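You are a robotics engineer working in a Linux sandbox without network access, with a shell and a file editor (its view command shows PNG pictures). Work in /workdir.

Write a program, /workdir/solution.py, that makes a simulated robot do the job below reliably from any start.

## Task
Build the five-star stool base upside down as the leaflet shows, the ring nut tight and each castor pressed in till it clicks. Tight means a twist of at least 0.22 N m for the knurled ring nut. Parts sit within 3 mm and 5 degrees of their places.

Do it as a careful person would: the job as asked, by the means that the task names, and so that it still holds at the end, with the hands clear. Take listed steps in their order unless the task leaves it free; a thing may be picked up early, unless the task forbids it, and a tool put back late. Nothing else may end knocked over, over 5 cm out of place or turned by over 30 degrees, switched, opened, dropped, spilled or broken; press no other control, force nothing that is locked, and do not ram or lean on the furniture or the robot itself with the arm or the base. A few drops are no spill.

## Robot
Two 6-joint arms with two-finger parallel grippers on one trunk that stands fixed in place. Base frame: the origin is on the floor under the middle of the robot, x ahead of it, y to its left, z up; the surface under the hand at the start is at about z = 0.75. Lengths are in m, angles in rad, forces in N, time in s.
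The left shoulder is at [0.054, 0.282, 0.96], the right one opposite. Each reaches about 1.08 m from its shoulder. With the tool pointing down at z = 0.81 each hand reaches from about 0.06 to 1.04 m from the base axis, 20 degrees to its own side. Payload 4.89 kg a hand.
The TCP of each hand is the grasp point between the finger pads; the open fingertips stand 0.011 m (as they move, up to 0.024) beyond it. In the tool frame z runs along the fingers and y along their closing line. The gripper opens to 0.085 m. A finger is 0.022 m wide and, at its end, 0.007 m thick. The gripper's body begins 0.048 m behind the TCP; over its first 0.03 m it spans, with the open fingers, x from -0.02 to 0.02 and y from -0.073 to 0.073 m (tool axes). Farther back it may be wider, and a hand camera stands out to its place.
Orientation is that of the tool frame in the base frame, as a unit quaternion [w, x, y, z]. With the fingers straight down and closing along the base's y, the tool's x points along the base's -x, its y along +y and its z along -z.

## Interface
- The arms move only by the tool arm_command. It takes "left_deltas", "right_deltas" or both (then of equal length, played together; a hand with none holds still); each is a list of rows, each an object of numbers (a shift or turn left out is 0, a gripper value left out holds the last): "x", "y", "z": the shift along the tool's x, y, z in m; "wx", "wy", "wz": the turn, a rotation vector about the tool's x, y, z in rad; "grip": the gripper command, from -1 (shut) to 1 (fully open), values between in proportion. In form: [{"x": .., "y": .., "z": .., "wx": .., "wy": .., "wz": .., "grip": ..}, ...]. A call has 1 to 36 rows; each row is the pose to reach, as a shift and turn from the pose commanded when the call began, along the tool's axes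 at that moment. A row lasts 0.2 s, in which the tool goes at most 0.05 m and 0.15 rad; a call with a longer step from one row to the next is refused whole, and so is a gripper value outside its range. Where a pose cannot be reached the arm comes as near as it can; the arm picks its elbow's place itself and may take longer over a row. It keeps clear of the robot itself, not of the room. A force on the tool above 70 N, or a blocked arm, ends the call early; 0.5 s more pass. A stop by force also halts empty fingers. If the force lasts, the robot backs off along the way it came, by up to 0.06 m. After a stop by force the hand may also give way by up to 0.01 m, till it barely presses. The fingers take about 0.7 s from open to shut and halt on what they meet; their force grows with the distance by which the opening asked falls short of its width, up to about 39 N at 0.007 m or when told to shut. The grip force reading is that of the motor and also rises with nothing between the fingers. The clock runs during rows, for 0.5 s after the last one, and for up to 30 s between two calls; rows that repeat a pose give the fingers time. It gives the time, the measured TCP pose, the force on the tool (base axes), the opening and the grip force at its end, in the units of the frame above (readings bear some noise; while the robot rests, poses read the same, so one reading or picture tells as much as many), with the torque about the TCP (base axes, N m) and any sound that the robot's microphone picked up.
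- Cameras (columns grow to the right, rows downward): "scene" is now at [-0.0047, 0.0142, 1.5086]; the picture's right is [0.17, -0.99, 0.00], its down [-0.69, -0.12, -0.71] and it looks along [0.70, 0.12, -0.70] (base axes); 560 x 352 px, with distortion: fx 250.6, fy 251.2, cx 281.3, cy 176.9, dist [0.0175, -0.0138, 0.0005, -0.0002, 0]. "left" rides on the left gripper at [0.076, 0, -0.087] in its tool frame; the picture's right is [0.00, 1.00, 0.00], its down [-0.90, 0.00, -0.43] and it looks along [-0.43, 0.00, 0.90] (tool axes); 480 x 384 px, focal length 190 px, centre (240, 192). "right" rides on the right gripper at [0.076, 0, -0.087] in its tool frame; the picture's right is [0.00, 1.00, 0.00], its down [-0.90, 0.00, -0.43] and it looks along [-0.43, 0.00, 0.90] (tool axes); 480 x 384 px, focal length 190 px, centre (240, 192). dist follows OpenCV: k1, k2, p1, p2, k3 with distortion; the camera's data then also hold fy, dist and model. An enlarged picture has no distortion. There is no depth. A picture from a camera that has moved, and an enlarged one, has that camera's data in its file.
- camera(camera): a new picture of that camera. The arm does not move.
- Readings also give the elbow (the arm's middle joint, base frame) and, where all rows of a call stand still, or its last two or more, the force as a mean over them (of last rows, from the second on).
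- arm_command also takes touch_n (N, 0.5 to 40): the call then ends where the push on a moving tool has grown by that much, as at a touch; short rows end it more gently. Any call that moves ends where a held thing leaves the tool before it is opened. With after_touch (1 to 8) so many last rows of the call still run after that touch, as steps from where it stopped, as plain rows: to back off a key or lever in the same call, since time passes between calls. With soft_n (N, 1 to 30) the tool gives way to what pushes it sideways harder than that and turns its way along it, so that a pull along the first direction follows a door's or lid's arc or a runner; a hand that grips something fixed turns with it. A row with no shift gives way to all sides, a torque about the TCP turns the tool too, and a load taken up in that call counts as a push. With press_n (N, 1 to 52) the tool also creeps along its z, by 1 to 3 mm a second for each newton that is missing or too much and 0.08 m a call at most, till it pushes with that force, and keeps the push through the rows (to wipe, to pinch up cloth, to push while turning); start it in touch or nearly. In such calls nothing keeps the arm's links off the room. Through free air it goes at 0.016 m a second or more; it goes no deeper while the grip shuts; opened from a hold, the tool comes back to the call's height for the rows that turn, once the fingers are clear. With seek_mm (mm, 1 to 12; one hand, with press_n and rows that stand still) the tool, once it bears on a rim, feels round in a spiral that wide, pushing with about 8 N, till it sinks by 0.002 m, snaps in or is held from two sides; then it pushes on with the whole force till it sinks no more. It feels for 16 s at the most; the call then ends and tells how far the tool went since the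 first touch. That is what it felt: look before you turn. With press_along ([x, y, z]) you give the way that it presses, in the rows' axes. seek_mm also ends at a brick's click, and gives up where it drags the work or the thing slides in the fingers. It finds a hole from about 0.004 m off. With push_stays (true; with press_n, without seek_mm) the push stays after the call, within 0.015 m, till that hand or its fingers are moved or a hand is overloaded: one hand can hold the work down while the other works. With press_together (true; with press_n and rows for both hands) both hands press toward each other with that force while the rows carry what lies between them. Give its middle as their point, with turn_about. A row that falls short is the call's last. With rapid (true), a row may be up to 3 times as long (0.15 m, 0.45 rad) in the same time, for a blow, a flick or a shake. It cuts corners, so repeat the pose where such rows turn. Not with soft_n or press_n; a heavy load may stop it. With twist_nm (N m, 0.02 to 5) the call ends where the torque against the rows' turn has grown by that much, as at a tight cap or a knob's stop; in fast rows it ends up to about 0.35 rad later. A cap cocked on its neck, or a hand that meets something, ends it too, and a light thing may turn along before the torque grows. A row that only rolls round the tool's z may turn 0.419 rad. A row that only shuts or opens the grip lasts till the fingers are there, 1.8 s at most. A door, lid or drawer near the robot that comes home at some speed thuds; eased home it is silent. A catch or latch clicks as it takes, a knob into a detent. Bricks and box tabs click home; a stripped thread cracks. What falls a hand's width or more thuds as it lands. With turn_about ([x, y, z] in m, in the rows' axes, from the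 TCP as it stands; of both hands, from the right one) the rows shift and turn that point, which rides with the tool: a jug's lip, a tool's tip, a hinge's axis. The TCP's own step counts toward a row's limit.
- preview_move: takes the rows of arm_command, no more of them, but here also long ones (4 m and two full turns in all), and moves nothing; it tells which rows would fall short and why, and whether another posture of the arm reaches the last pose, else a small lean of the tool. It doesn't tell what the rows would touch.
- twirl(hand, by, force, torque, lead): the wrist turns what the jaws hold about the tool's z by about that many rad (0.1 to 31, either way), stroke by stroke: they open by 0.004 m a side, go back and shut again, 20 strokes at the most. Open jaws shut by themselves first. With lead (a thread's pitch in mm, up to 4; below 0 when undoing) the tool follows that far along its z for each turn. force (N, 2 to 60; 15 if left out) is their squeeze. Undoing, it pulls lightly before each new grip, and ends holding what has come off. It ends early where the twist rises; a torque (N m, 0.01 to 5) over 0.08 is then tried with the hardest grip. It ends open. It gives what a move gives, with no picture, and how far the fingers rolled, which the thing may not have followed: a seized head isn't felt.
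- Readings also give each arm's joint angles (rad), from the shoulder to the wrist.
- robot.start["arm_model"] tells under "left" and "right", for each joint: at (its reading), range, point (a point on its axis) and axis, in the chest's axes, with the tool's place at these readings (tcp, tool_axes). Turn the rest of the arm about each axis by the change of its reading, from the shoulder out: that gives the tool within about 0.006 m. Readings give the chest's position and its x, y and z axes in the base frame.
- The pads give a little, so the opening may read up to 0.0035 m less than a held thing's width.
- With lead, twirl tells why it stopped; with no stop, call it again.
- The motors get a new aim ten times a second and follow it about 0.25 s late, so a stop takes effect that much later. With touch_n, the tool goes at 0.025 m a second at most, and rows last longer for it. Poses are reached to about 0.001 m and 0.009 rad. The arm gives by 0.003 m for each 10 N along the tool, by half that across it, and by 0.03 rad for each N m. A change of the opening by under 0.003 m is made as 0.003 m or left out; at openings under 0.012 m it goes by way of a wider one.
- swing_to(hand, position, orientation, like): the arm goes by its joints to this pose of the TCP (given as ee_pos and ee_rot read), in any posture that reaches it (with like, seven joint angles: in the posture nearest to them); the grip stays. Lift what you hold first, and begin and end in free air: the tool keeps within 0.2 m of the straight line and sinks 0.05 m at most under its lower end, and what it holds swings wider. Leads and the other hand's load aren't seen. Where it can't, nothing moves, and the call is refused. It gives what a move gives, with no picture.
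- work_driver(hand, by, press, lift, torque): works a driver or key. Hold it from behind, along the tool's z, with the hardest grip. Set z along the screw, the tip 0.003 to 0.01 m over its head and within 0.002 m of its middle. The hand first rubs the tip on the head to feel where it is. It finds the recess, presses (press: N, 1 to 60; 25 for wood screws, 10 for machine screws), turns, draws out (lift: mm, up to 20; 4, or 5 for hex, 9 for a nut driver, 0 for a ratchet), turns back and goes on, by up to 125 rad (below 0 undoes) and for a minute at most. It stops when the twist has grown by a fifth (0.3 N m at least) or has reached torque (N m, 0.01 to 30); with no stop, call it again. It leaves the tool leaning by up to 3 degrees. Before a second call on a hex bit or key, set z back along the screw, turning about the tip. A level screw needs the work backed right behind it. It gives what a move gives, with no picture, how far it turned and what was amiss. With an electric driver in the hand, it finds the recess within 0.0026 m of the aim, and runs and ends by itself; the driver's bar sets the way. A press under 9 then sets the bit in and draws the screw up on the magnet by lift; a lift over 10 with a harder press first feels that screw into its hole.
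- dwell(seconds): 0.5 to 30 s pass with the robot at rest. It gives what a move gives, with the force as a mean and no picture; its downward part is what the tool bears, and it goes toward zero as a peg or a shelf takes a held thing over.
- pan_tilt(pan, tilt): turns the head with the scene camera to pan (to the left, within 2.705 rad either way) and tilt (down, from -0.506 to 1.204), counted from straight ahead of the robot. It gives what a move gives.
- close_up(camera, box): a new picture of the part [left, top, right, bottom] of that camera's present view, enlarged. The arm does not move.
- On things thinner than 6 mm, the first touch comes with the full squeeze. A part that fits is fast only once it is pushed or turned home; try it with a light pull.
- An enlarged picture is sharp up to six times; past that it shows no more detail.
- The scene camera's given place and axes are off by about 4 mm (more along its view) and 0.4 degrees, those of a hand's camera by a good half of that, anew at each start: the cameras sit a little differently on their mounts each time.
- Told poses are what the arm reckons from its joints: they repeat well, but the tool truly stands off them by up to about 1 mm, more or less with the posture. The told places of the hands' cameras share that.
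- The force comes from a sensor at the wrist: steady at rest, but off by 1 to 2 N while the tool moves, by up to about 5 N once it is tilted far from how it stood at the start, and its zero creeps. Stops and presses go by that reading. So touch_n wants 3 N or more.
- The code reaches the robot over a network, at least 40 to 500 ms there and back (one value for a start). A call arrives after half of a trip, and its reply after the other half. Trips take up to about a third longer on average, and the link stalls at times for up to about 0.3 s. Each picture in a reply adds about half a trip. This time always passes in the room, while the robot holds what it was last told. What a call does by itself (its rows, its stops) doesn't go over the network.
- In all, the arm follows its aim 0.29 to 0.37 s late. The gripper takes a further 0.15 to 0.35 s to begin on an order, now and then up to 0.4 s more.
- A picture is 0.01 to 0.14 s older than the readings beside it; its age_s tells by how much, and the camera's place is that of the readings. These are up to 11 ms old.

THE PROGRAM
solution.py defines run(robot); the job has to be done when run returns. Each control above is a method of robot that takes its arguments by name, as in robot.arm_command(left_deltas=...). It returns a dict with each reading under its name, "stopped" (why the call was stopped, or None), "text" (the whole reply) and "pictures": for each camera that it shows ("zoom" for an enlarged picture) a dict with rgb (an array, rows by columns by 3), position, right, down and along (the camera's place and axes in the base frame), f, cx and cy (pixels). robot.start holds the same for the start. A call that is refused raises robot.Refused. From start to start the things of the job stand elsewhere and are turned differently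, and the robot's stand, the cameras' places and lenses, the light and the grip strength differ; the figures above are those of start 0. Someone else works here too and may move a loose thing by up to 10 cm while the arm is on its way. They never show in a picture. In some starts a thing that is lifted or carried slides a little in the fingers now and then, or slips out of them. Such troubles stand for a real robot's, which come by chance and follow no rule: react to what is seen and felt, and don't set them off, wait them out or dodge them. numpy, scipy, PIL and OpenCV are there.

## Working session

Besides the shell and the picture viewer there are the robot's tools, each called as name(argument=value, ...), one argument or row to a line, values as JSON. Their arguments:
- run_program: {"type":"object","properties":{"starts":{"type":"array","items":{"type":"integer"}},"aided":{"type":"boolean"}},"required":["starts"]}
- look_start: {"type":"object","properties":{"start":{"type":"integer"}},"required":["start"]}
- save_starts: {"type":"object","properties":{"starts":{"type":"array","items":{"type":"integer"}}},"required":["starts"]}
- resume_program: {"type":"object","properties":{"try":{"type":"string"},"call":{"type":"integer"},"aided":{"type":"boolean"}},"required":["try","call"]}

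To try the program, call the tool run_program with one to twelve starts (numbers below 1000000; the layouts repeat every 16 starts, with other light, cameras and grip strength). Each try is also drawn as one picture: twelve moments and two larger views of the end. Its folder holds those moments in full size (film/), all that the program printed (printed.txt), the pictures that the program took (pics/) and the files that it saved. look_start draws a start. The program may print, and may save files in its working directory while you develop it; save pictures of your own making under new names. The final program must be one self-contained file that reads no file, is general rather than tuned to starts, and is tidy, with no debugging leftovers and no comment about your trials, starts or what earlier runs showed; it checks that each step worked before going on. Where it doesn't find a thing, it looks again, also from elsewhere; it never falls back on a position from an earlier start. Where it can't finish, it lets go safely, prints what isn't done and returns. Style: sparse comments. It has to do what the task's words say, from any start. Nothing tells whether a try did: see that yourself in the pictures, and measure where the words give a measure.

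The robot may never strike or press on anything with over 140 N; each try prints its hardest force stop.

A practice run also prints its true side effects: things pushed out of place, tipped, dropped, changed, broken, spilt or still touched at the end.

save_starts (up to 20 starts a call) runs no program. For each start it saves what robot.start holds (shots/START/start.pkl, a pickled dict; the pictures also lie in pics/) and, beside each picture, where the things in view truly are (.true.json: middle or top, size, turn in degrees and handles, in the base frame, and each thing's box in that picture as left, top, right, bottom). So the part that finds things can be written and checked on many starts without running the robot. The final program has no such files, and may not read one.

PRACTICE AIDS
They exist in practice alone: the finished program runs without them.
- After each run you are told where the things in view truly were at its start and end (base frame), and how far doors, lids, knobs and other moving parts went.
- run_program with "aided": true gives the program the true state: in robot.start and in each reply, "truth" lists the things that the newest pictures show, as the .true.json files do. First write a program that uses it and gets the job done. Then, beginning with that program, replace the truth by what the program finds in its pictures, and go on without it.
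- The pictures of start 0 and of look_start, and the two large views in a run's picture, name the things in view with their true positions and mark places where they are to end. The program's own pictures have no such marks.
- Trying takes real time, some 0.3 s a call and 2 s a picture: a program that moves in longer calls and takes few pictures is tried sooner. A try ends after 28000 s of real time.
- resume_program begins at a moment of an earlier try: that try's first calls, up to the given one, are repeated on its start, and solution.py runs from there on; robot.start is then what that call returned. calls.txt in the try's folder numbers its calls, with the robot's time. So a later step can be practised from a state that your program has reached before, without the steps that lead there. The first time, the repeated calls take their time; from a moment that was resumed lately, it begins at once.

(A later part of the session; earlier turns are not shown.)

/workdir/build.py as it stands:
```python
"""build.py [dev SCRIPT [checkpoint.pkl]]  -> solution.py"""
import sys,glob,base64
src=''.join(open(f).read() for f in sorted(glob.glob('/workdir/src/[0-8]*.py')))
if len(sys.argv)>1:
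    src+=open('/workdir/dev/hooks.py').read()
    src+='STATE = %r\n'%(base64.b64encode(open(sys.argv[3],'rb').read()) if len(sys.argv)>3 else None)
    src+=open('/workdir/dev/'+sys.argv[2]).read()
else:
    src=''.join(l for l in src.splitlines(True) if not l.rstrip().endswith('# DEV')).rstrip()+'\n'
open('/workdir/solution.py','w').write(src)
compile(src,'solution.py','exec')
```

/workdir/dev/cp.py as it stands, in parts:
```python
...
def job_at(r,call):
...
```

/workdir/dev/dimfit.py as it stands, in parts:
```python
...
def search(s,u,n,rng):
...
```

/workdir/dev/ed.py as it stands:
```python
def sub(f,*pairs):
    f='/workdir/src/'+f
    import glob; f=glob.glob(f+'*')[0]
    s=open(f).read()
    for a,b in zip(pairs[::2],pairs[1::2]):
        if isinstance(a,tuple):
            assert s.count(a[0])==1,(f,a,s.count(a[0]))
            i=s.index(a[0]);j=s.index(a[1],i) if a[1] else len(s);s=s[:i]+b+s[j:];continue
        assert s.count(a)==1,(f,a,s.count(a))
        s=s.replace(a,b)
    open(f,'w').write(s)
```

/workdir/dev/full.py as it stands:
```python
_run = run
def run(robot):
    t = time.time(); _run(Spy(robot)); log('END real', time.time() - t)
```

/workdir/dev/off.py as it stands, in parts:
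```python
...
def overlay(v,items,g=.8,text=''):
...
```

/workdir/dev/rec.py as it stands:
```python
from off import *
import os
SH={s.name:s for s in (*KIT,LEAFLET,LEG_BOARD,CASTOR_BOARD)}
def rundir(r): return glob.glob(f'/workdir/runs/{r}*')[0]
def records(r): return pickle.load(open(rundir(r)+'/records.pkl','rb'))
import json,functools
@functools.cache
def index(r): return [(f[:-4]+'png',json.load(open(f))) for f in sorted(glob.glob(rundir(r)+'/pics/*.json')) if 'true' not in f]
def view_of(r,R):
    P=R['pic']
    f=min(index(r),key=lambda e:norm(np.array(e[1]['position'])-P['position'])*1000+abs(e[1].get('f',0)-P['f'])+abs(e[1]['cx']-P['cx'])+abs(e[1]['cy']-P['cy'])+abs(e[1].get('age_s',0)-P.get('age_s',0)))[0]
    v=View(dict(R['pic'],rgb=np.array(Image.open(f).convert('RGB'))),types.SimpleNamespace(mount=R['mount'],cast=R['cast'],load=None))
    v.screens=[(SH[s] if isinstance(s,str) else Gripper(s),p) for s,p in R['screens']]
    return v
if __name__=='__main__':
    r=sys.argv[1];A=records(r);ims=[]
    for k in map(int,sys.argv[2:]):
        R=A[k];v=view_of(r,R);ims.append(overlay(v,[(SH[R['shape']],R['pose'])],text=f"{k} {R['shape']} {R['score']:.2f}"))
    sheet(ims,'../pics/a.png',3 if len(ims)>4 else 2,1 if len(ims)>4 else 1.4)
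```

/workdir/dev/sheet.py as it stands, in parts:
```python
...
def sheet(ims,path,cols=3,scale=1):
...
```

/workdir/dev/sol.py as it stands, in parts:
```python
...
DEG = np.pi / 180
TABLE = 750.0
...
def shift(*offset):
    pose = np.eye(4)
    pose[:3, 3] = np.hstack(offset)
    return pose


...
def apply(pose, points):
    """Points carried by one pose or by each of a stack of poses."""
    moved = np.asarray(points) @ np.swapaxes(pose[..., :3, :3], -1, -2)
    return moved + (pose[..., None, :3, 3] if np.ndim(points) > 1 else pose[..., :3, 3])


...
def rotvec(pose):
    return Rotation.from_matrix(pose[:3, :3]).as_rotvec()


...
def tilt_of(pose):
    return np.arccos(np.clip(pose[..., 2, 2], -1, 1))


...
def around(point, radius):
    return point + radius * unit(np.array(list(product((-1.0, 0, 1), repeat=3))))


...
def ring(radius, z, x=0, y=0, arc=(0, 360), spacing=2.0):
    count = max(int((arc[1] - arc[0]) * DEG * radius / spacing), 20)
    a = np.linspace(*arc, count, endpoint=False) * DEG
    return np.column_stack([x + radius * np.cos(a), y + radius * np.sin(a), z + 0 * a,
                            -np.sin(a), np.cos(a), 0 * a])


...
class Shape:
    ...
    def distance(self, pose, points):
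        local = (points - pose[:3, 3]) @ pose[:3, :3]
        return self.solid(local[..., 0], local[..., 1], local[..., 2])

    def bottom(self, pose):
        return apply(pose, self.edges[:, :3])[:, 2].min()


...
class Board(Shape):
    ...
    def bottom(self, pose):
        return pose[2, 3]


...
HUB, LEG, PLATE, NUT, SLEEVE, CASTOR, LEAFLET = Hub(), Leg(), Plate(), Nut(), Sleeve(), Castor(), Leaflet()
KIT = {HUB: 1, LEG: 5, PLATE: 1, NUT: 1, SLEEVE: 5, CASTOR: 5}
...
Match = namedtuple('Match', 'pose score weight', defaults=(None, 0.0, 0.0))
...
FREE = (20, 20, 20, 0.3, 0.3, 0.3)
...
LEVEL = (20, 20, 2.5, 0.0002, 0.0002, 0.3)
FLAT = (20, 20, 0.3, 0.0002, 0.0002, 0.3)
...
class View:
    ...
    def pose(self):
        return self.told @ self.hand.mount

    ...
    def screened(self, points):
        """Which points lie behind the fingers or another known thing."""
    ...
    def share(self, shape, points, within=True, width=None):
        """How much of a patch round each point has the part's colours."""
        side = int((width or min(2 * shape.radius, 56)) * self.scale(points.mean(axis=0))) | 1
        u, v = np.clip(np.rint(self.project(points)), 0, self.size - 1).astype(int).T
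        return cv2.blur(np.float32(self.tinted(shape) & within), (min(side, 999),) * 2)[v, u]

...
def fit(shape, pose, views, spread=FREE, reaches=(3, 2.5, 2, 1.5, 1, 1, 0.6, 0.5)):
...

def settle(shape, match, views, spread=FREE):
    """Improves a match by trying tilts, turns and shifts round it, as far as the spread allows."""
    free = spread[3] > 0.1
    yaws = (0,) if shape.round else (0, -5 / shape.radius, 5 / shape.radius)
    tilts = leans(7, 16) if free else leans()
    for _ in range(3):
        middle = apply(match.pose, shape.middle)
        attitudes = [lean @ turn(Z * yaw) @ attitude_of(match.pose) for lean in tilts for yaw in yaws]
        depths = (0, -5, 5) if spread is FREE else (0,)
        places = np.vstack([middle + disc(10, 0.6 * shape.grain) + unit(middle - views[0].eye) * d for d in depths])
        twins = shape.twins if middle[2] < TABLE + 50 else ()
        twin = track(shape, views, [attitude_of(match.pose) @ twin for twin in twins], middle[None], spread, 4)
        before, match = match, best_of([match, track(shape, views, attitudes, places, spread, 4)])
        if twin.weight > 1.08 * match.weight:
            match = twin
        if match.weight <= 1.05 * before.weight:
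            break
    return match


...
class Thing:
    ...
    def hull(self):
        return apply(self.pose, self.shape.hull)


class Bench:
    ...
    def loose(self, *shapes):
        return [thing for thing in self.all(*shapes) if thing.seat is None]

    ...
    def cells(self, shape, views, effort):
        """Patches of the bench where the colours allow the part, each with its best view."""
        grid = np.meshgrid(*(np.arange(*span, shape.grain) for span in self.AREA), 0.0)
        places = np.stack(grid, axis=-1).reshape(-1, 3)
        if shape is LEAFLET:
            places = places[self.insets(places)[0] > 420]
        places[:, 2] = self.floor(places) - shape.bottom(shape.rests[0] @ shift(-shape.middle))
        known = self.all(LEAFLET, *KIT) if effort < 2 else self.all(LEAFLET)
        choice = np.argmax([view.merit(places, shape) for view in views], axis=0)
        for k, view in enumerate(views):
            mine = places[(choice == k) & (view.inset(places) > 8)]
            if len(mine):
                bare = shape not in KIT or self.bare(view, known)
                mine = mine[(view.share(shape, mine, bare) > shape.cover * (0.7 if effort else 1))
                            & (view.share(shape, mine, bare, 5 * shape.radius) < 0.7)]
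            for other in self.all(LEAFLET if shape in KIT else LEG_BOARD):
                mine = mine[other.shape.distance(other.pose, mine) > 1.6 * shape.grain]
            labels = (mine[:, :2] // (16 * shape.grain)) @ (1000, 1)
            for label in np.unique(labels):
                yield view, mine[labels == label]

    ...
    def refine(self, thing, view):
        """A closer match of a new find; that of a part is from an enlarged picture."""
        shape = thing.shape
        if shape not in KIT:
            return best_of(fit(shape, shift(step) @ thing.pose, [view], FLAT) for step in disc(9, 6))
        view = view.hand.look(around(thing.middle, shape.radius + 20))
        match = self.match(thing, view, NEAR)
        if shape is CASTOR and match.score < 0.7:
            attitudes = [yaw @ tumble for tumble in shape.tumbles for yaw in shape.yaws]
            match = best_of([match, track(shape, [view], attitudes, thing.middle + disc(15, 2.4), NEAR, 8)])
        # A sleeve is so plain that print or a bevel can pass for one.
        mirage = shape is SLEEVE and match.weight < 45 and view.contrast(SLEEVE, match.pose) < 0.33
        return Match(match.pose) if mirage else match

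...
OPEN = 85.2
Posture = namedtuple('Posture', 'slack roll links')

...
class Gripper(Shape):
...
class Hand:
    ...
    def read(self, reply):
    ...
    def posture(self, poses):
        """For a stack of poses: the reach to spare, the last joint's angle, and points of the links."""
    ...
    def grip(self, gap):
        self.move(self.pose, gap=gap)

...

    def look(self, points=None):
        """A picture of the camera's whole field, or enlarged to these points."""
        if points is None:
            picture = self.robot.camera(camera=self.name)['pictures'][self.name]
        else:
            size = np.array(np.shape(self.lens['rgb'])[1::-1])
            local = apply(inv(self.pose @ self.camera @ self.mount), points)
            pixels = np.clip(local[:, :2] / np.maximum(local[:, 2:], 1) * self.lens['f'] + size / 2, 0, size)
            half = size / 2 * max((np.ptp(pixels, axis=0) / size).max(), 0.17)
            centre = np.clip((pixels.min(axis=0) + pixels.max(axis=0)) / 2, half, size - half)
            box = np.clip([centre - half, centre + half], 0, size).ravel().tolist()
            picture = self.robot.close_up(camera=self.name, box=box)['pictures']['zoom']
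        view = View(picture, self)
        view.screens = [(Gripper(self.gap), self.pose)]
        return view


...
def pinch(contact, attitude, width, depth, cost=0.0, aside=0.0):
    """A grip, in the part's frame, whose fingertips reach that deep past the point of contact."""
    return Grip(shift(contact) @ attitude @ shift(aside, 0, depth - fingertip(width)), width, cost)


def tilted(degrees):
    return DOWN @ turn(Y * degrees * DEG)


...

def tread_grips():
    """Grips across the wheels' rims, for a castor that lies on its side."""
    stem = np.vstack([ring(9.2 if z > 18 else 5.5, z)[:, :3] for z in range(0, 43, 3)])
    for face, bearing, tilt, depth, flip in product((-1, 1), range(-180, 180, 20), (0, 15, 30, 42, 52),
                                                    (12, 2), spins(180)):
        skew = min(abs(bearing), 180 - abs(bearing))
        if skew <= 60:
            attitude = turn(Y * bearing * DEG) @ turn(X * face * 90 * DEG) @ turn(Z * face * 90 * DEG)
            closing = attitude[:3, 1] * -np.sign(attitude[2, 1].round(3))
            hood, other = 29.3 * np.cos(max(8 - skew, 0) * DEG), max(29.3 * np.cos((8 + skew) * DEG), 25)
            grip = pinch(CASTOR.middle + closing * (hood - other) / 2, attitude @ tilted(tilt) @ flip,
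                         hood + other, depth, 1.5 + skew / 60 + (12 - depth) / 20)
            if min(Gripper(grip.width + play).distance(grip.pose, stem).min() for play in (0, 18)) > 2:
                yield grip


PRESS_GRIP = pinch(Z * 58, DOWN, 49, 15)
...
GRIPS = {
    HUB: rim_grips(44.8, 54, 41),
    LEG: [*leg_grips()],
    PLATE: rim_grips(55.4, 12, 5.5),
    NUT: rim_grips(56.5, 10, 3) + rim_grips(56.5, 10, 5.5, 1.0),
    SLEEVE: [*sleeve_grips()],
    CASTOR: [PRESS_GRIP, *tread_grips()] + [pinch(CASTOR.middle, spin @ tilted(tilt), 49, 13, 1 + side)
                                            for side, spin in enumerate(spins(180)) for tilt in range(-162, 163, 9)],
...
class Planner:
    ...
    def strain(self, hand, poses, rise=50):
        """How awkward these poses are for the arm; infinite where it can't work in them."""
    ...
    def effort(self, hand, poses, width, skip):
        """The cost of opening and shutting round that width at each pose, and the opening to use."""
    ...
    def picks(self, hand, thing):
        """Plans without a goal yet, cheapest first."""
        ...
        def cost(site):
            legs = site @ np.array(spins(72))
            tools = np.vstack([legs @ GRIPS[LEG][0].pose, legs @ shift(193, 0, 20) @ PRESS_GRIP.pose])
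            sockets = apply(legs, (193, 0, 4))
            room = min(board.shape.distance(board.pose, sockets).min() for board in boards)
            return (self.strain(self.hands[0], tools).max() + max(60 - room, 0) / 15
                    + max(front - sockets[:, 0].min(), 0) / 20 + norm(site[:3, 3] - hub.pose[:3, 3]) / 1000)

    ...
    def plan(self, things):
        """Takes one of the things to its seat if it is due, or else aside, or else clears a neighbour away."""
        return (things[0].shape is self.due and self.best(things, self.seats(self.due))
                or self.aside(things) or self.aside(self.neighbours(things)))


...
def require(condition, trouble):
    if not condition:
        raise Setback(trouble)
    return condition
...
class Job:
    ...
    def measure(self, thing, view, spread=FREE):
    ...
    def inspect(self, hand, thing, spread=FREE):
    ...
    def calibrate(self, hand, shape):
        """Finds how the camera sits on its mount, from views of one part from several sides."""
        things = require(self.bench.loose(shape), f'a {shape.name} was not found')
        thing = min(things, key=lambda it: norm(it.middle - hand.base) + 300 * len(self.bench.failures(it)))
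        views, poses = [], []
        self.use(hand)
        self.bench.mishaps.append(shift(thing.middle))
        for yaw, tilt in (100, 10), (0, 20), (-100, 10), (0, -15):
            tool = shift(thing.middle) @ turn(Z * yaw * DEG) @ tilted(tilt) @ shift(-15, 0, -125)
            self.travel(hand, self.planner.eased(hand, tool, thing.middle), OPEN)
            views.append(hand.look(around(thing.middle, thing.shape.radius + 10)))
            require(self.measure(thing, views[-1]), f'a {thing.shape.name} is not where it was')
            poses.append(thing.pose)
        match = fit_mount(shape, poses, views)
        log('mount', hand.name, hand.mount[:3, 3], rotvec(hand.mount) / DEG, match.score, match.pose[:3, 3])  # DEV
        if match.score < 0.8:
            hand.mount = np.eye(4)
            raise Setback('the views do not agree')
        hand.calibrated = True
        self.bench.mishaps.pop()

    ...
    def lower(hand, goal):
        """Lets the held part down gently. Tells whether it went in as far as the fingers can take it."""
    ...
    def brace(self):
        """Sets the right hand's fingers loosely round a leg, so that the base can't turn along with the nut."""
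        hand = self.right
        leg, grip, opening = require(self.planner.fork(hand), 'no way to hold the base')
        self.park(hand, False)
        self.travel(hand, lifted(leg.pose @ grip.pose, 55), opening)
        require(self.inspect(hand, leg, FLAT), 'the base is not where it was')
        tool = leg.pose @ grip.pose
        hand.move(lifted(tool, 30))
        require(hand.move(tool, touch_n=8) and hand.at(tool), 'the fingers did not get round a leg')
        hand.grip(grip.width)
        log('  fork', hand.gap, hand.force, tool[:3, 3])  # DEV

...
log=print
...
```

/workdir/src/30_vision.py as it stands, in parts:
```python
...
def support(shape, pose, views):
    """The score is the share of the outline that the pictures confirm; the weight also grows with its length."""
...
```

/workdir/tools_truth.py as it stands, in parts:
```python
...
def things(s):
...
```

View /workdir/pics/a.png

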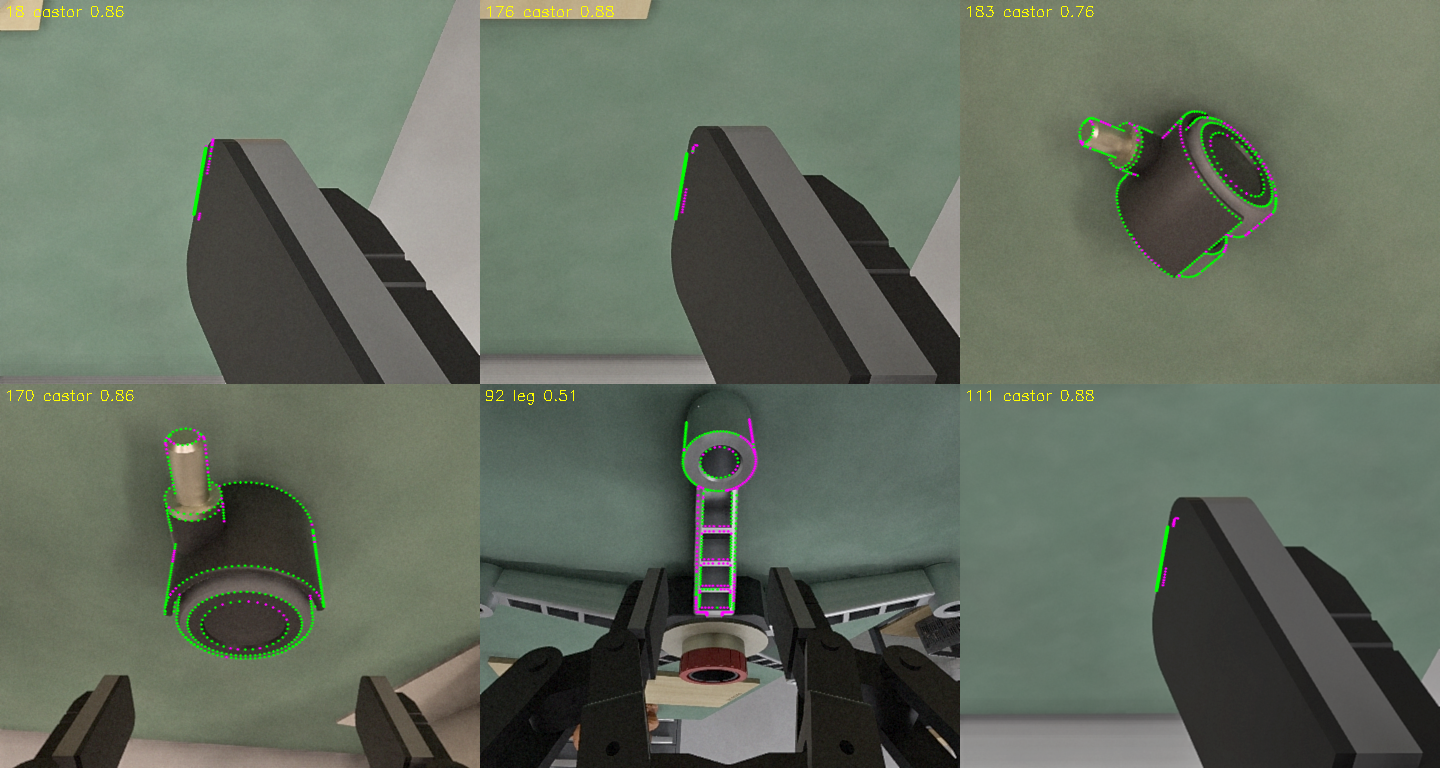

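```bash
cd /workdir; grep -h -A1 "fork cost" runs/02[5-9]*/log.txt | grep see | awk '{print $4,$5,$6,$8,$9,$10,$11}' | head -30; grep -h "mount" runs/029_start67/log.txt; cd dev; export OMP_NUM_THREADS=1 OPENBLAS_NUM_THREADS=1; cat cp.py; cat hooks.py; cat > t11.py <<'EOF'
from cp import *
ims=[]
r='029_start67'
for k in 92,105:
    R=records(r)[k];v=view_of(r,R);sh=SH[R['shape']]
    for sp in FLAT,LEVEL,FREE:
        m=settle(sh,fit(sh,R['pose'],[v],sp),[v],sp)
        print(k,m.score,m.weight,m.pose[:3,3]-R['pose'][:3,3],apply(m.pose,(193,0,33))-apply(R['pose'],(193,0,33)),rotvec(inv(R['pose'])@m.pose)/DEG)
        ims.append(overlay(v,[(sh,m.pose)],text=f"{k} {m.score:.2f}"))
sheet(ims,'/workdir/pics/a.png',3,1)
EOF
python3 t11.py
```

```text
see#116 leg 0.67 [-2.57 0.44 0.35] [
see#102 leg 0.77 [-1.29 0.88 0.21] [
see#102 leg 0.77 [ 0.45 -0.62 0.41]
see#105 leg 0.65 [-0.46 1.5 0.17] [
see#103 leg 0.46 [-0.62 -0.4 0.02] [-0.
see#107 leg 0.79 [-1.96 0.04 0.53] [
see#92 leg 0.81 [-0.49 -0.39 0.43] [0.
see#96 leg 0.43 [-0.02 -0.28 0. ]
see#93 leg 0.56 [ 0.48 -0.97 0.04]
see#96 leg 0.53 [-1.98 0.08 0.11] [
see#94 leg 0.81 [-0.88 -0.33 0.55] [0.
see#104 leg 0.55 [-1.54 -0.47 -0.01] [-0.
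see#92 leg 0.51 [-1.62 2.53 0.01] [-0.
see#105 leg 0.48 [-1.88 2.52 0. ]
see#119 leg 0.52 [-1.3 2.35 0.03] [-0.
see#133 leg 0.51 [-1.48 2.39 0.02] [-0.
see#148 leg 0.48 [-1.49 2.8 0.03] [-0.
see#162 leg 0.49 [-1.09 2.27 0.01] [-0.
see#177 leg 0.51 [-1.22 2.48 0.01] [-0.
see#190 leg 0.51 [-1.61 2.43 0.03] [-0.
[26 t58 c27] mount right [-4.78  0.09  4.93] [ 0.07 -0.05  0.03] 0.91 [592.91 -73.24 784.43]
[37 t91 c29] mount left [ 1.64 -1.41 -0.39] [ 0.08  0.18 -0.05] 0.94 [778.35 232.08 750.32]
[237 t490 c96]    STOP arm_command stopped in row 17 (left hand): the torque grew by the amount asked; the commanded pose is now the measured one
[272 t556 c101]    STOP arm_command stopped in row 2 (left hand): the torque grew by the amount asked; the commanded pose is now the measured one
[306 t630 c110]    STOP arm_command stopped in row 1 (left hand): the torque grew by the amount asked; the commanded pose is now the measured one
[340 t705 c121]    STOP arm_command stopped in row 1 (left hand): the torque grew by the amount asked; the commanded pose is now the measured one
[375 t781 c132]    STOP arm_command stopped in row 1 (left hand): the torque grew by the amount asked; the commanded pose is now the measured one
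[409 t854 c142]    STOP arm_command stopped in row 1 (left hand): the torque grew by the amount asked; the commanded pose is now the measured one
[444 t928 c154]    STOP arm_command stopped in row 1 (left hand): the torque grew by the amount asked; the commanded pose is now the measured one
[479 t998 c158]    STOP arm_command stopped in row 1 (left hand): the torque grew by the amount asked; the commanded pose is now the measured one
from rec import *
import sol
def job_at(r,call):
    d=rundir(r);s=int(d.split('start')[-1])
    k=max(c for c in (int(f.split('cp')[-1][:-4]) for f in glob.glob(d+'/cp*.pkl')) if c<=call)
    state=pickle.load(open(f'{d}/cp{k}.pkl','rb'))
    job=Job(types.SimpleNamespace(start=pickle.load(open(f'/workdir/shots/{s%16}/start.pkl','rb'))));T=job.bench.things
    for n,p,s,extra in state['things']: T.append(Thing(SH[n],p));vars(T[-1]).update(extra)
    for t,(n,p,s,_) in zip(T,state['things']): t.seat=s and Seat(None if s[0] is None else T[s[0]],next((p for p in SEATS[t.shape][1] if np.allclose(p,s[1])),s[1]))
    for h,s,q in zip(job.hands,state['hands'],state['poses']):
        h.mount,h.cast,h.calibrated,h.camera=s[:4];h.pose,h.parked=q
    job.planner.site=state['site']
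    return job
def pic_view(r,n,hand):
    f=glob.glob(rundir(r)+f'/pics/{n:03d}_*.png')[0];J=json.load(open(f[:-3]+'json'))
    v=View(dict(J,rgb=np.array(Image.open(f).convert('RGB'))),hand)
    v.screens=[(Gripper(OPEN),v.told@inv(hand.camera))]
    return v
def wides(r): return [(int(f.split('/')[-1][:3]),f.split('_')[-1][:-4]) for f,J in index(r) if 'zoom' not in f and '/000' not in f]

# DEV HOOKS
import pickle, time, base64
np.set_printoptions(precision=2, suppress=True, linewidth=200)
RECORDS, CALLS, LOG = [], [0], open('log.txt', 'w')
SHAPES = {s.name: s for s in (*KIT, LEAFLET, LEG_BOARD, CASTOR_BOARD)}
CLOCK, TRUTH = [0], []
def log(*a):
    print(f'[{CALLS[0]} t{CLOCK[0]:.0f} c{time.process_time():.0f}]', *[round(float(x), 2) if isinstance(x, (float, np.floating)) else x for x in a], file=LOG, flush=True)
def note(thing, view, match):
    if match.pose is None: return log('  see', thing.shape.name, 'nothing')
    d = apply(match.pose, thing.shape.middle) - thing.middle
    log('  see#%d' % len(RECORDS), thing.shape.name, round(match.score, 2), 'moved', d, rotvec(match.pose @ inv(thing.pose)) / DEG, 'at', match.pose[:3, 3], 'tilt', tilt_of(match.pose) / DEG)
    RECORDS.append(dict(call=view.call, shape=thing.shape.name, before=thing.pose, pose=match.pose, score=match.score, mount=view.hand.mount, cast=view.hand.cast,
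                        pic=view.meta, screens=[(getattr(s, 'name', None) or 2 * s.side, p) for s, p in view.screens]))
    pickle.dump(RECORDS, open('records.pkl', 'wb'))
_vi = View.__init__
def _view_init(self, picture, hand):
    _vi(self, picture, hand); self.call = CALLS[0]; self.meta = {k: v for k, v in picture.items() if k != 'rgb'}
View.__init__ = _view_init
class Spy:
    def __init__(s, r): s._r = r; s.start = r.start; s.Refused = r.Refused
    def __getattr__(s, n):
        def f(**k):
            CALLS[0] += 1
            out = getattr(s._r, n)(**k)
            CLOCK[0] = out.get('clock', CLOCK[0])
            if out.get('stopped'): log('   STOP', n, out['stopped'].replace('the force on the tool changed by as much as was asked', 'TOUCH').split('; the commanded pose now')[0][:400])
            extra = {k: v for k, v in out.items() if k not in s._r.start and k not in ('stopped', 'text', 'pictures', 'truth', 'taken') and not any(w in k for w in ('mean force', 'joints allow', 'of its own', 'stopped in row', '_ee_', 'contact_force', 'wrist_torque', 'finger_gap', 'grasp_force', 'joint angles', 'elbow', 'chest', 'head pan', 'clock'))}
            if extra: log('   EXTRA', n, str(extra)[:400])
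            if 'truth' in out and n in ('camera', 'close_up'):
                TRUTH.append((CALLS[0], out['truth'])); pickle.dump(TRUTH, open('truth.pkl', 'wb'))
            return out
        return f
def checkpoint(job, name=''):
    T = job.bench.things
    state = dict(things=[(t.shape.name, t.pose, t.seat and (t.seat.parent and T.index(t.seat.parent), t.seat.place), {k: v for k, v in vars(t).items() if k not in ('shape', 'pose', 'seat')}) for t in T],
                 hands=[(h.mount, h.cast, h.calibrated, h.camera, {k: v for k, v in h.lens.items() if k != 'rgb'}) for h in job.hands], site=job.planner.site, poses=[(h.pose, h.parked) for h in job.hands], call=CALLS[0])
    pickle.dump(state, open('cp%d.pkl' % CALLS[0], 'wb'))
def restore(robot, blob):
    state = pickle.loads(base64.b64decode(blob)); CALLS[0] = state['call']; log('RESUMED', CALLS[0])
    robot.start = dict(robot.start, pictures={n: dict(h[4], rgb=np.zeros((384, 480, 3))) for n, h in zip(('left', 'right'), state['hands'])})
    job = Job(robot); T = job.bench.things
    for n, p, s, extra in state['things']: T.append(Thing(SHAPES[n], p)); vars(T[-1]).update(extra)
    for t, (n, p, s, _) in zip(T, state['things']): t.seat = s and Seat(None if s[0] is None else T[s[0]], s[1])
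    for h, s in zip(job.hands, state['hands']):
        h.mount, h.cast, h.calibrated, h.camera = s[:4]
    return job
92 0.5054945054945055 72.34383040465036 [ 0.03 -0.04  0.01] [ 0.01 -0.05  0.01] [ 0.   -0.   -0.01]
92 0.7277486910994765 172.07618195560988 [ 2.14 -1.83  3.39] [ 0.39 -2.36  3.39] [ 0.    0.   -0.54]
92 0.7322834645669292 173.5393334895915 [ 2.29 -1.65  3.39] [ 0.34 -2.27  3.26] [ 0.27  0.04 -0.56]
105 0.47619047619047616 65.595324580646 [0.03 0.01 0.  ] [-0.01  0.    0.  ] [ 0.   -0.   -0.01]
105 0.725130890052356 173.46257146729482 [ 1.9  -1.64  3.25] [ 0.34 -2.07  3.25] [-0.    0.   -0.48]
105 0.725130890052356 173.51264171749605 [ 1.96 -1.7   3.23] [ 0.36 -2.13  3.31] [ 0.06 -0.03 -0.48]
```

```bash
cd /workdir/dev; export OMP_NUM_THREADS=1 OPENBLAS_NUM_THREADS=1; cat > t11.py <<'EOF'
from cp import *
import re
for d in sorted(glob.glob('/workdir/runs/02[5-9]*')):
    r=d.split('/')[-1];L=open(d+'/log.txt').read()
    m=re.search(r'fork cost.*\n.*see#(\d+)',L)
    if not m: continue
    k=int(m.group(1));R=records(r)[k];v=view_of(r,R);sh=SH[R['shape']]
    m=settle(sh,fit(sh,R['before'],[v],LEVEL),[v],LEVEL)
    print(r,round(R['score'],2),round(m.score,2),round(m.weight),m.pose[2,3].round(1),apply(m.pose,(160,0,24))-apply(R['before'],(160,0,24)),R['mount'][:3,3],re.findall(r'mount right.* (\S+)\]',L),re.findall(r'fork (\d.*?\])',L)[:1])
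EOF
python3 t11.py
```

```text
025_start12 0.67 0.76 190 751.0 [-2.39 -1.12  1.84] [-2.3   0.99 -2.23] ['783.27'] ['25.2 [ 0.7  1.  -1. ]']
025_start20 0.77 0.78 193 750.0 [0.09 0.98 0.53] [-3.48  1.19 -0.67] ['786.59'] ['25.2 [ 1.   0.8 -0.6]']
025_start22 0.77 0.77 190 750.9 [ 0.4  -1.3   1.29] [-2.13  2.    2.27] ['761.94'] ['25.2 [0.9 0.7 0.4]']
025_start51 0.65 0.78 198 751.0 [-0.   -0.46  1.89] [ 0.36 -1.78  0.97] ['783.13'] ['25.2 [0.3 1.1 0.3]']
025_start9 0.46 0.69 164 752.1 [-0.45 -2.85  4.08] [-2.51  0.89 -3.77] ['783.77'] ['24.3 [-0.1  0.   0.3]']
029_start60 0.79 0.78 193 750.6 [-1.92 -0.8   1.44] [-1.55 -0.37 -1.38] ['782.82'] ['25.2 [0.6 1.4 0.9]']
029_start61 0.81 0.83 224 750.7 [-0.29 -1.17  1.38] [-1.85  0.24 -3.48] ['816.97'] ['24.7 [-0.5  0.9  2. ]']
029_start62 0.43 0.6 125 752.5 [ 1.03 -2.29  3.73] [-2.41 -1.25  3.37] ['3.37'] ['25.4 [ 0.2  1.1 -0.6]']
029_start63 0.56 0.74 171 751.7 [ 1.25 -2.39  2.42] [-2.   -1.31  2.18] ['783.67'] ['25.2 [-0.4  1.4 -0.3]']
029_start64 0.53 0.74 171 751.0 [-1.72 -1.91  2.46] [ 0.36 -0.5   0.66] ['787.14'] ['24.5 [ 0.9 -0.1  1. ]']
029_start65 0.81 0.8 207 750.6 [-0.68 -0.76  1.15] [-0.15  1.15  1.81] ['783.35'] ['25.2 [ 0.6  0.3 -0.1]']
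029_start66 0.55 0.7 172 753.5 [-0.52 -3.01  4.75] [-1.25 -0.13  1.64] ['787.05'] ['25.3 [ 1.1 -0.6  1.4]']
029_start67 0.51 0.74 177 752.7 [-1.06  0.22  3.42] [-4.78  0.09  4.93] ['784.43'] []
```

```bash
cd /workdir/dev; export OMP_NUM_THREADS=1 OPENBLAS_NUM_THREADS=1; cat rec.py | head -30; cat > t11.py <<'EOF'
from cp import *
import re
for r in '029_start66','029_start62':
    L=open(rundir(r)+'/log.txt').read()
    print(re.findall(r'mount .*',L))
    for k,R in enumerate(records(r)):
        v=view_of(r,R);sh=SH[R['shape']]
        if k<30 or sh is not LEG or k>175: continue
        if np.allclose(R['mount'],job_at(r,300).left.mount) and k%4: continue
        m=settle(sh,fit(sh,R['pose'],[v],LEVEL),[v],LEVEL)
        if m.pose[2,3]>756: continue
        print(k,'L' if np.allclose(R['mount'],job_at(r,300).left.mount) else 'R',round(R['score'],2),round(m.score,2),round(m.weight),m.pose[2,3].round(1),'eye',apply(inv(m.pose),v.eye).round(),round(v.f))
EOF
python3 t11.py; grep -c enter ../runs/029*/log.txt
```

```text
from off import *
import os
SH={s.name:s for s in (*KIT,LEAFLET,LEG_BOARD,CASTOR_BOARD)}
def rundir(r): return glob.glob(f'/workdir/runs/{r}*')[0]
def records(r): return pickle.load(open(rundir(r)+'/records.pkl','rb'))
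import json,functools
@functools.cache
def index(r): return [(f[:-4]+'png',json.load(open(f))) for f in sorted(glob.glob(rundir(r)+'/pics/*.json')) if 'true' not in f]
def view_of(r,R):
    P=R['pic']
    f=min(index(r),key=lambda e:norm(np.array(e[1]['position'])-P['position'])*1000+abs(e[1].get('f',0)-P['f'])+abs(e[1]['cx']-P['cx'])+abs(e[1]['cy']-P['cy'])+abs(e[1].get('age_s',0)-P.get('age_s',0)))[0]
    v=View(dict(R['pic'],rgb=np.array(Image.open(f).convert('RGB'))),types.SimpleNamespace(mount=R['mount'],cast=R['cast'],load=None))
    v.screens=[(SH[s] if isinstance(s,str) else Gripper(s),p) for s,p in R['screens']]
    return v
if __name__=='__main__':
    r=sys.argv[1];A=records(r);ims=[]
    for k in map(int,sys.argv[2:]):
        R=A[k];v=view_of(r,R);ims.append(overlay(v,[(SH[R['shape']],R['pose'])],text=f"{k} {R['shape']} {R['score']:.2f}"))
    sheet(ims,'../pics/a.png',3 if len(ims)>4 else 2,1 if len(ims)>4 else 1.4)
['mount right [-1.25 -0.13  1.64] [-0.38 -0.07  0.05] 0.81 [ 761.6  -272.48  787.05]', 'mount left [ 3.3  -2.89  0.24] [-0.12  0.04  0.06] 0.96 [722.91 110.86 749.55]', 'mount asked; the commanded pose is now the measured one', 'mount asked; the commanded pose is now the measured one']
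40 L 0.95 0.94 304 749.2 eye [ 27.  -1. 160.] 239
56 L 0.8 0.8 226 749.6 eye [ 26.   8. 159.] 230
72 L 0.85 0.84 212 750.2 eye [ 62.  41. 448.] 302
76 L 0.78 0.77 232 751.8 eye [-20.  72. 446.] 302
100 L 0.78 0.77 190 750.3 eye [-74.   3. 448.] 302
104 R 0.55 0.7 173 753.5 eye [270.   2. 135.] 310
108 L 0.73 0.74 176 750.3 eye [-74.   4. 448.] 303
116 L 0.95 0.95 90 749.8 eye [155.  69. 164.] 887
128 L 0.9 0.9 95 749.6 eye [100.   2. 160.] 770
142 R 0.57 0.87 139 752.6 eye [245. -91. 141.] 743
144 R 0.55 0.85 104 752.8 eye [243. -88. 127.] 803
146 R 0.58 0.87 123 752.5 eye [243. -89. 133.] 761
148 R 0.56 0.84 104 752.7 eye [243. -88. 128.] 796
150 R 0.56 0.82 107 752.3 eye [242. -89. 134.] 762
152 R 0.55 0.85 106 752.7 eye [243. -89. 127.] 799
154 R 0.56 0.86 114 752.9 eye [244. -89. 131.] 785
156 R 0.53 0.86 111 753.0 eye [242. -87. 130.] 788
['mount right [-2.41 -1.25  3.37] [-0.23  0.06  0.  ] 0.86 [580.5  -78.51 783.9 ]', 'mount left [-1.36  0.44  0.02] [-0.19 -0.08  0.05] 0.98 [838.64 383.72 749.6 ]', 'mount asked; the commanded pose is now the measured one', 'mount asked; the commanded pose is now the measured one']
40 L 0.83 0.83 204 749.0 eye [ 30.  -3. 162.] 239
60 L 0.87 0.87 253 749.0 eye [ 26.  -2. 160.] 238
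92 L 0.83 0.77 217 751.8 eye [-20. -68. 449.] 303
96 R 0.43 0.6 126 752.5 eye [270.   1. 132.] 302
100 L 0.82 0.75 207 750.8 eye [-18. -64. 450.] 303
108 L 0.94 0.93 81 749.5 eye [153.  64. 165.] 899
120 L 0.93 0.93 91 749.4 eye [116.  -3. 177.] 834
136 L 0.91 0.88 68 750.2 eye [233. -64. 164.] 883
../runs/029_start60/log.txt:17
../runs/029_start61/log.txt:20
../runs/029_start62/log.txt:18
../runs/029_start63/log.txt:20
../runs/029_start64/log.txt:16
../runs/029_start65/log.txt:17
../runs/029_start66/log.txt:29
../runs/029_start67/log.txt:7
```

```bash
cd /workdir/dev; export OMP_NUM_THREADS=1 OPENBLAS_NUM_THREADS=1; grep -n -A14 "def screened" ../src/30_vision.py; cat > t11.py <<'EOF'
from cp import *
import re,collections
W=collections.defaultdict(list)
for d in sorted(glob.glob('/workdir/runs/02[89]*')):
    r=d.split('/')[-1];L=open(d+'/log.txt').read();A=records(r)
    for k in re.findall(r'cand .*\n.*see#(\d+)',L):
        R=A[int(k)]
        if R['score']<0.6: continue
        sh=SH[R['shape']];W[sh.name,round(sh.radius)].append(round(support(sh,R['pose'],[view_of(r,R)]).weight))
for k,v in W.items(): print(k,sorted(v)[:14],len(v))
EOF
python3 t11.py; cd ..; grep -B6 -A12 "SETBACK a castor was not" runs/029_start60/log.txt | cut -c1-160; grep "cand.*castor" runs/029_start60/log.txt
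```

```text
54:    def screened(self, points):
55-        """Which points lie behind the fingers or another known thing."""
56-        hidden = np.zeros(len(points), bool)
57-        rays = unit(self.eye - points)
58-        for shape, pose in self.screens:
59-            offset = apply(pose, shape.middle) - points
60-            along = (offset * rays).sum(axis=1)
61-            near = (norm(offset - rays * along[:, None], axis=1) < shape.radius) & (along > -shape.radius)
62-            if near.any():
63-                steps = np.maximum(along[near, None] + np.arange(-shape.radius, shape.radius, 3), 2.5)
64-                probes = points[near, None] + rays[near, None] * steps[..., None]
65-                hidden[near] |= (shape.distance(pose, probes) < np.minimum(steps / 10 - 0.5, 0.7)).any(axis=1)
66-        return hidden
67-
68-    @cached_property
('hub', 69) [373, 373, 378, 380, 383, 386, 386, 393, 395, 397, 399, 399, 400, 401] 20
('castor', 62) [11, 24, 37, 37, 37, 151, 155, 155, 173, 174, 178, 179, 183, 186] 104
('leg', 93) [138, 148, 158, 169, 186, 193, 196, 210, 217, 218, 228, 229, 235, 240] 64
('retaining plate', 49) [309, 315, 324, 326, 329, 330, 332, 333, 333, 338, 339, 341] 12
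('ring nut', 29) [157, 172, 172, 175, 175, 180, 181, 181, 187, 188] 10
('sleeve', 16) [52, 62, 62, 66, 68, 68, 71, 74, 75, 77, 82, 83, 83, 85] 51
[527 t1186 c254]   swivelled [2.24 1.09 6.22] [-0.2  0.2  0.6] [-0.02  0.   -0.01]
[528 t1188 c254]   press 12 [2.34 1.09 6.12] [-2.8  1.1 12.5]
[529 t1190 c254]   press 20 [2.54 1.09 6.02] [-4.6  1.4 19.7]
[530 t1192 c254]   press 26 [2.64 1.09 5.92] [-5.7  1.4 25.1]
[531 t1194 c254]    EXTRA arm_command {'heard': 'snap'}
[531 t1194 c254]   press 32 [2.14 1.19 4.82] [-7.8  2.2 32.8]
[533 t1197 c254] SETBACK a castor was not found
[537 t1206 c255]   star 0.74 [ 0.06 -0.38  0.  ] 0.0
[537 t1206 c256]   see#175 leg 0.77 moved [1.31 0.73 0.01] [ 0.   -0.   -0.02] at [725.55 125.82 750.04] tilt 0.0
[537 t1206 c256]   see#176 leg 0.71 moved [3.06 0.93 0.02] [-0.   -0.    0.29] at [722.84 126.19 749.99] tilt 0.0
[537 t1206 c256]   see#177 leg 0.84 moved [4.05 0.63 0.02] [-0.    0.    0.03] at [724.25 128.75 749.46] tilt 0.0
[537 t1206 c256]   see#178 leg 0.72 moved [ 1.86 -1.39  0.01] [-0.   -0.    0.51] at [727.05 127.35 749.66] tilt 0.0
[537 t1206 c256]   see#179 leg 0.86 moved [ 4.49 -0.94  0.01] [ 0.    0.   -0.56] at [725.74 128.25 749.35] tilt 0.0
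[550 t1220 c260]   cand 0 castor [ 557. -316.  774.] 95 0.68
[551 t1220 c261]   see#180 castor 0.89 moved [ 4.12 -0.79  4.93] [ -5.33 -10.91   8.14] at [ 566.75 -256.7   780.5 ] tilt 95.31
[555 t1240 c262]   see#181 castor 0.89 moved [-1.14  0.5   1.42] [0.2  0.59 0.  ] at [ 565.62 -256.2   782.06] tilt 95.29
[555 t1240 c262] carry castor right cost 5.61 [ 559.63 -316.14  780.46] to seat [791.46 309.61 767.4 ] tilts 48.89 48.0
[558 t1247 c262]   grip 57.6 58.03 [0.9 0.2 1.6]
[561 t1256 c264]   see#182 castor 0.86 moved [-0.01  0.48 -0.04] [-0.17 -0.78 -0.21] at [791.8  310.78 802.99] tilt 0.48
[12 t8 c6]   cand 0 castor board [ 762. -212.  759.] 0 0.8
[13 t8 c19]   cand 0 castor [ 822. -211.  819.] 3 0.87
[14 t8 c20]   cand 0 castor [ 933. -236.  783.] 90 0.86
[15 t8 c20]   cand 0 castor [ 763. -322.  776.] 89 0.8
[50 t107 c34]   cand 0 castor board [ 761. -215.  759.] 0 0.8
[56 t107 c55]   cand 0 castor [1136. -415.  775.] 108 0.9
[57 t107 c56]   cand 0 castor [ 932. -239.  783.] 90 0.84
[58 t107 c57]   cand 0 castor [ 821. -214.  820.] 3 0.84
[59 t107 c57]   cand 0 castor [ 762. -326.  777.] 89 0.81
[60 t107 c58]   cand 0 castor [ 749. -197.  783.] 90 0.8
[205 t411 c98]   cand 0 castor [ 759. -326.  775.] 88 0.75
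[206 t411 c98]   cand 0 castor [ 756. -286.  784.] 115 0.45
[207 t411 c104]   cand 0 castor [ 573. -309.  775.] 92 0.44
[208 t411 c112]   cand 0 castor [ 573. -309.  775.] 92 0.44
[210 t411 c180]   cand 1 castor [ 574. -308.  787.] 79 0.45
[211 t411 c183]   cand 1 castor [ 583. -301.  791.] 63 0.37
[550 t1220 c260]   cand 0 castor [ 557. -316.  774.] 95 0.68
```

```bash
cd /workdir/dev; export OMP_NUM_THREADS=1 OPENBLAS_NUM_THREADS=1; cat top.py; cat > e1.py <<'EOF'
from ed import sub
sub('40', '''                            & (view.share(shape, mine, bare, 5 * shape.radius) < 0.7)]
''','''                            & (view.share(shape, mine, bare, 5 * shape.radius) < 0.7)]
                mine = mine[~view.screened(mine)] if shape in KIT else mine
''',
'''        return Match(match.pose) if mirage else match''','''        return Match(match.pose) if mirage or match.weight < shape.radius else match''')
sub('50','''Posture = namedtuple''','''FOCUS = np.array([15, 0, 125.0])
Posture = namedtuple''',
'''    def look(self, points=None):''','''    def lower_sight(self, height):
        """Corrects the camera's mount along the line of sight, so that things show that much lower."""
        ray = apply(inv(self.camera), FOCUS)
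        self.mount = shift(ray * -height / ((self.pose @ self.camera)[2, :3] @ ray)) @ self.mount

    def look(self, points=None):''')
sub('60',('def tread_grips():','    for face, bearing'),'''def keeps_off(grip, points):
    return min(Gripper(grip.width + play).distance(grip.pose, points).min() for play in (0, 18)) > 2


def stem_grips():
    """Grips for a castor whose wheels have rolled out of reach."""
    grips = [pinch(Z * 5.5, spin @ tilted(tilt), 10.8, 6, 6) for spin in spins(15) for tilt in range(90, 271, 15)]
    return [grip for grip in grips if keeps_off(grip, CASTOR.hull[CASTOR.hull[:, 2] > 18])]


def tread_grips():
    """Grips across the wheels' rims, for a castor that lies on its side."""
    stem = np.vstack([ring(9.2 if z > 18 else 5.5, z)[:, :3] for z in range(0, 43, 3)])
''',
'''if min(Gripper(grip.width + play).distance(grip.pose, stem).min() for play in (0, 18)) > 2:''','if keeps_off(grip, stem):',
('''    CASTOR: [PRESS_GRIP, *tread_grips()]''','}\n'),'''    CASTOR: [PRESS_GRIP, *tread_grips(), *stem_grips(),
             *(pinch(CASTOR.middle, spin @ tilted(tilt), 49, 13, 1 + side)
               for side, spin in enumerate(spins(180)) for tilt in range(-162, 163, 9))],
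''')
sub('70','@ shift(-15, 0, -125)','@ shift(-FOCUS)',
'''        require(self.inspect(hand, leg, FLAT), 'the base is not where it was')
        tool = leg.pose''','''        view = hand.look(around(leg.middle, LEG.radius + 12))
        pose, score, _ = self.bench.match(leg, view, LEVEL)
        if score > 0.5:
            hand.lower_sight(np.clip(pose[2, 3] - TABLE, -5, 5))
        require(self.measure(leg, view, FLAT, doubt=5), 'the base is not where it was')
        tool = leg.pose''',
'''spread=FREE):
        match = self.bench.match(thing, view, spread)
        expected = thing.home and norm(apply(match.pose, thing.shape.middle) - thing.middle) < 2.5''',
'''spread=FREE, doubt=2.5):
        match = self.bench.match(thing, view, spread)
        expected = thing.home and norm(apply(match.pose, thing.shape.middle) - thing.middle) < doubt''')
EOF
python3 e1.py; cd ..; python3 build.py dev full.py; cd dev; cat > t12.py <<'EOF'
from cp import *
print(len(stem_grips()),sorted({round(180-tilt_of(g.pose)/DEG) for g in stem_grips()}))
r='029_start64';job=job_at(r,500);b=job.bench
for t in b.loose(CASTOR): b.things.remove(t)
c=Thing(CASTOR,records(r)[183]['pose']);b.things.append(c);job.planner.due=CASTOR
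t=time.time();p=job.planner.plan([c]);print(time.time()-t, p and (p.cost,p.hand.name,p.grip.width,180-tilt_of(c.pose@p.grip.pose)/DEG,p.goal[:3,3],tilt_of(p.goal)/DEG,180-tilt_of(p.goal@p.grip.pose)/DEG))
full=list(GRIPS[CASTOR])
for x in 1020,1050,1080,1110,1140:
  out=[]
  for G in [g for g in full if g.width>11],full:
    GRIPS[CASTOR]=G;n=0
    for rest,spin in product(CASTOR.rests,spins(30)):
        p=spin@rest@shift(-CASTOR.middle);c.pose=shift(x,-150,TABLE-CASTOR.bottom(p))@p
        n+=bool(job.planner.picks(job.right,c))
    out.append(n)
  print(x,out)
EOF
python3 t12.py
```

```text
class Exp(Job):
    done = 0
    def carry(self, things):
        n = len(self.bench.seated(LEG))
        if things[0].shape is LEG and n >= 2 * self.done:
            self.done += 1
            keep = GRIPS[LEG], LEG.landings, self.planner.due
            GRIPS[LEG] = [pinch((105, 0, 30), tilted(0) @ turn(X * s * 4 * DEG), 28.3, 6) for s in (-1, 1)]
            LEG.landings = [(turn(X * (58, -58, 58)[self.done - 1] * DEG), 0)]
            self.planner.due = None
            try: Job.carry(self, things)
            finally: GRIPS[LEG], LEG.landings, self.planner.due = keep
            log('TOPPLED')
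            raise Setback('toppled')
        fallen = [t for t in things if t.shape is LEG and tilt_of(t.pose) > 1]
        Job.carry(self, fallen or things)
    def advance(self, shape):
        if shape is PLATE: raise KeyboardInterrupt
        Job.advance(self, shape)
def run(robot):
    try: Exp(Spy(robot)).build()
    except KeyboardInterrupt: log('END')
184 [90, 120, 135, 150, 165, 180]
3.919114828109741 None
1020 [48, 48]
1050 [41, 41]
1080 [32, 34]
1110 [0, 6]
1140 [0, 3]
```

```bash
cd /workdir/dev; export OMP_NUM_THREADS=1 OPENBLAS_NUM_THREADS=1; cat > t12.py <<'EOF'
from cp import *
r='029_start64';job=job_at(r,500);b=job.bench;P=job.planner;h=job.right
for t in b.loose(CASTOR): b.things.remove(t)
c=Thing(CASTOR,records(r)[183]['pose']);b.things.append(c);job.planner.due=CASTOR
print(c.pose,c.middle,CASTOR.bottom(c.pose))
print([(round(p.cost,1),p.grip.width) for p in P.picks(h,c)])
poses=c.pose@np.array([g.pose for g in stem_grips()])
s=P.strain(h,poses);k=np.isfinite(s)
print(np.c_[s,poses[:,2,1],180-tilt_of(poses)/DEG,P.effort(h,poses,10.8,[c])[0],h.posture(poses).slack,h.posture(poses).roll][k])
EOF
python3 t12.py
```

```text
[[   0.27    0.75    0.61 1067.29]
 [   0.3    -0.67    0.68 -233.5 ]
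 [   0.92    0.     -0.4   783.79]
 [   0.      0.      0.      1.  ]] [1107.04 -189.06  775.04] 750.0529901017754
[(np.float64(9.2), 10.8), (np.float64(9.4), 10.8), (np.float64(9.5), 10.8), (np.float64(9.7), 10.8), (np.float64(9.9), 10.8), (np.float64(10.2), 10.8)]
[[ 1.96  0.   51.26  2.11 28.78 -2.42]
 [ 1.87 -0.79 54.8   2.13 62.47  1.5 ]
 [ 1.11 -0.65 42.18  1.31 42.57  1.26]
 [ 1.78 -0.46 53.58  2.01 43.95  1.13]
 [ 1.09 -0.46 41.89  1.3  42.23  1.13]
 [ 1.12 -0.46 32.4   1.3  22.22  1.09]
 [ 1.75 -0.24 51.86  1.94 36.89  0.92]
 [ 1.25 -0.24 37.77  1.43 25.54  0.96]
 [ 1.91 -0.   51.26  2.07 28.78  0.72]
 [ 1.87  0.79 54.8   2.13 62.47 -1.64]
 [ 1.11  0.65 42.18  1.31 42.57 -1.88]
 [ 1.12  0.46 32.4   1.3  22.22 -2.05]
 [ 1.09  0.46 41.89  1.3  42.23 -2.01]
 [ 1.78  0.46 53.58  2.01 43.95 -2.01]
 [ 1.25  0.24 37.77  1.43 25.54 -2.18]
 [ 1.75  0.24 51.86  1.94 36.89 -2.22]]
```

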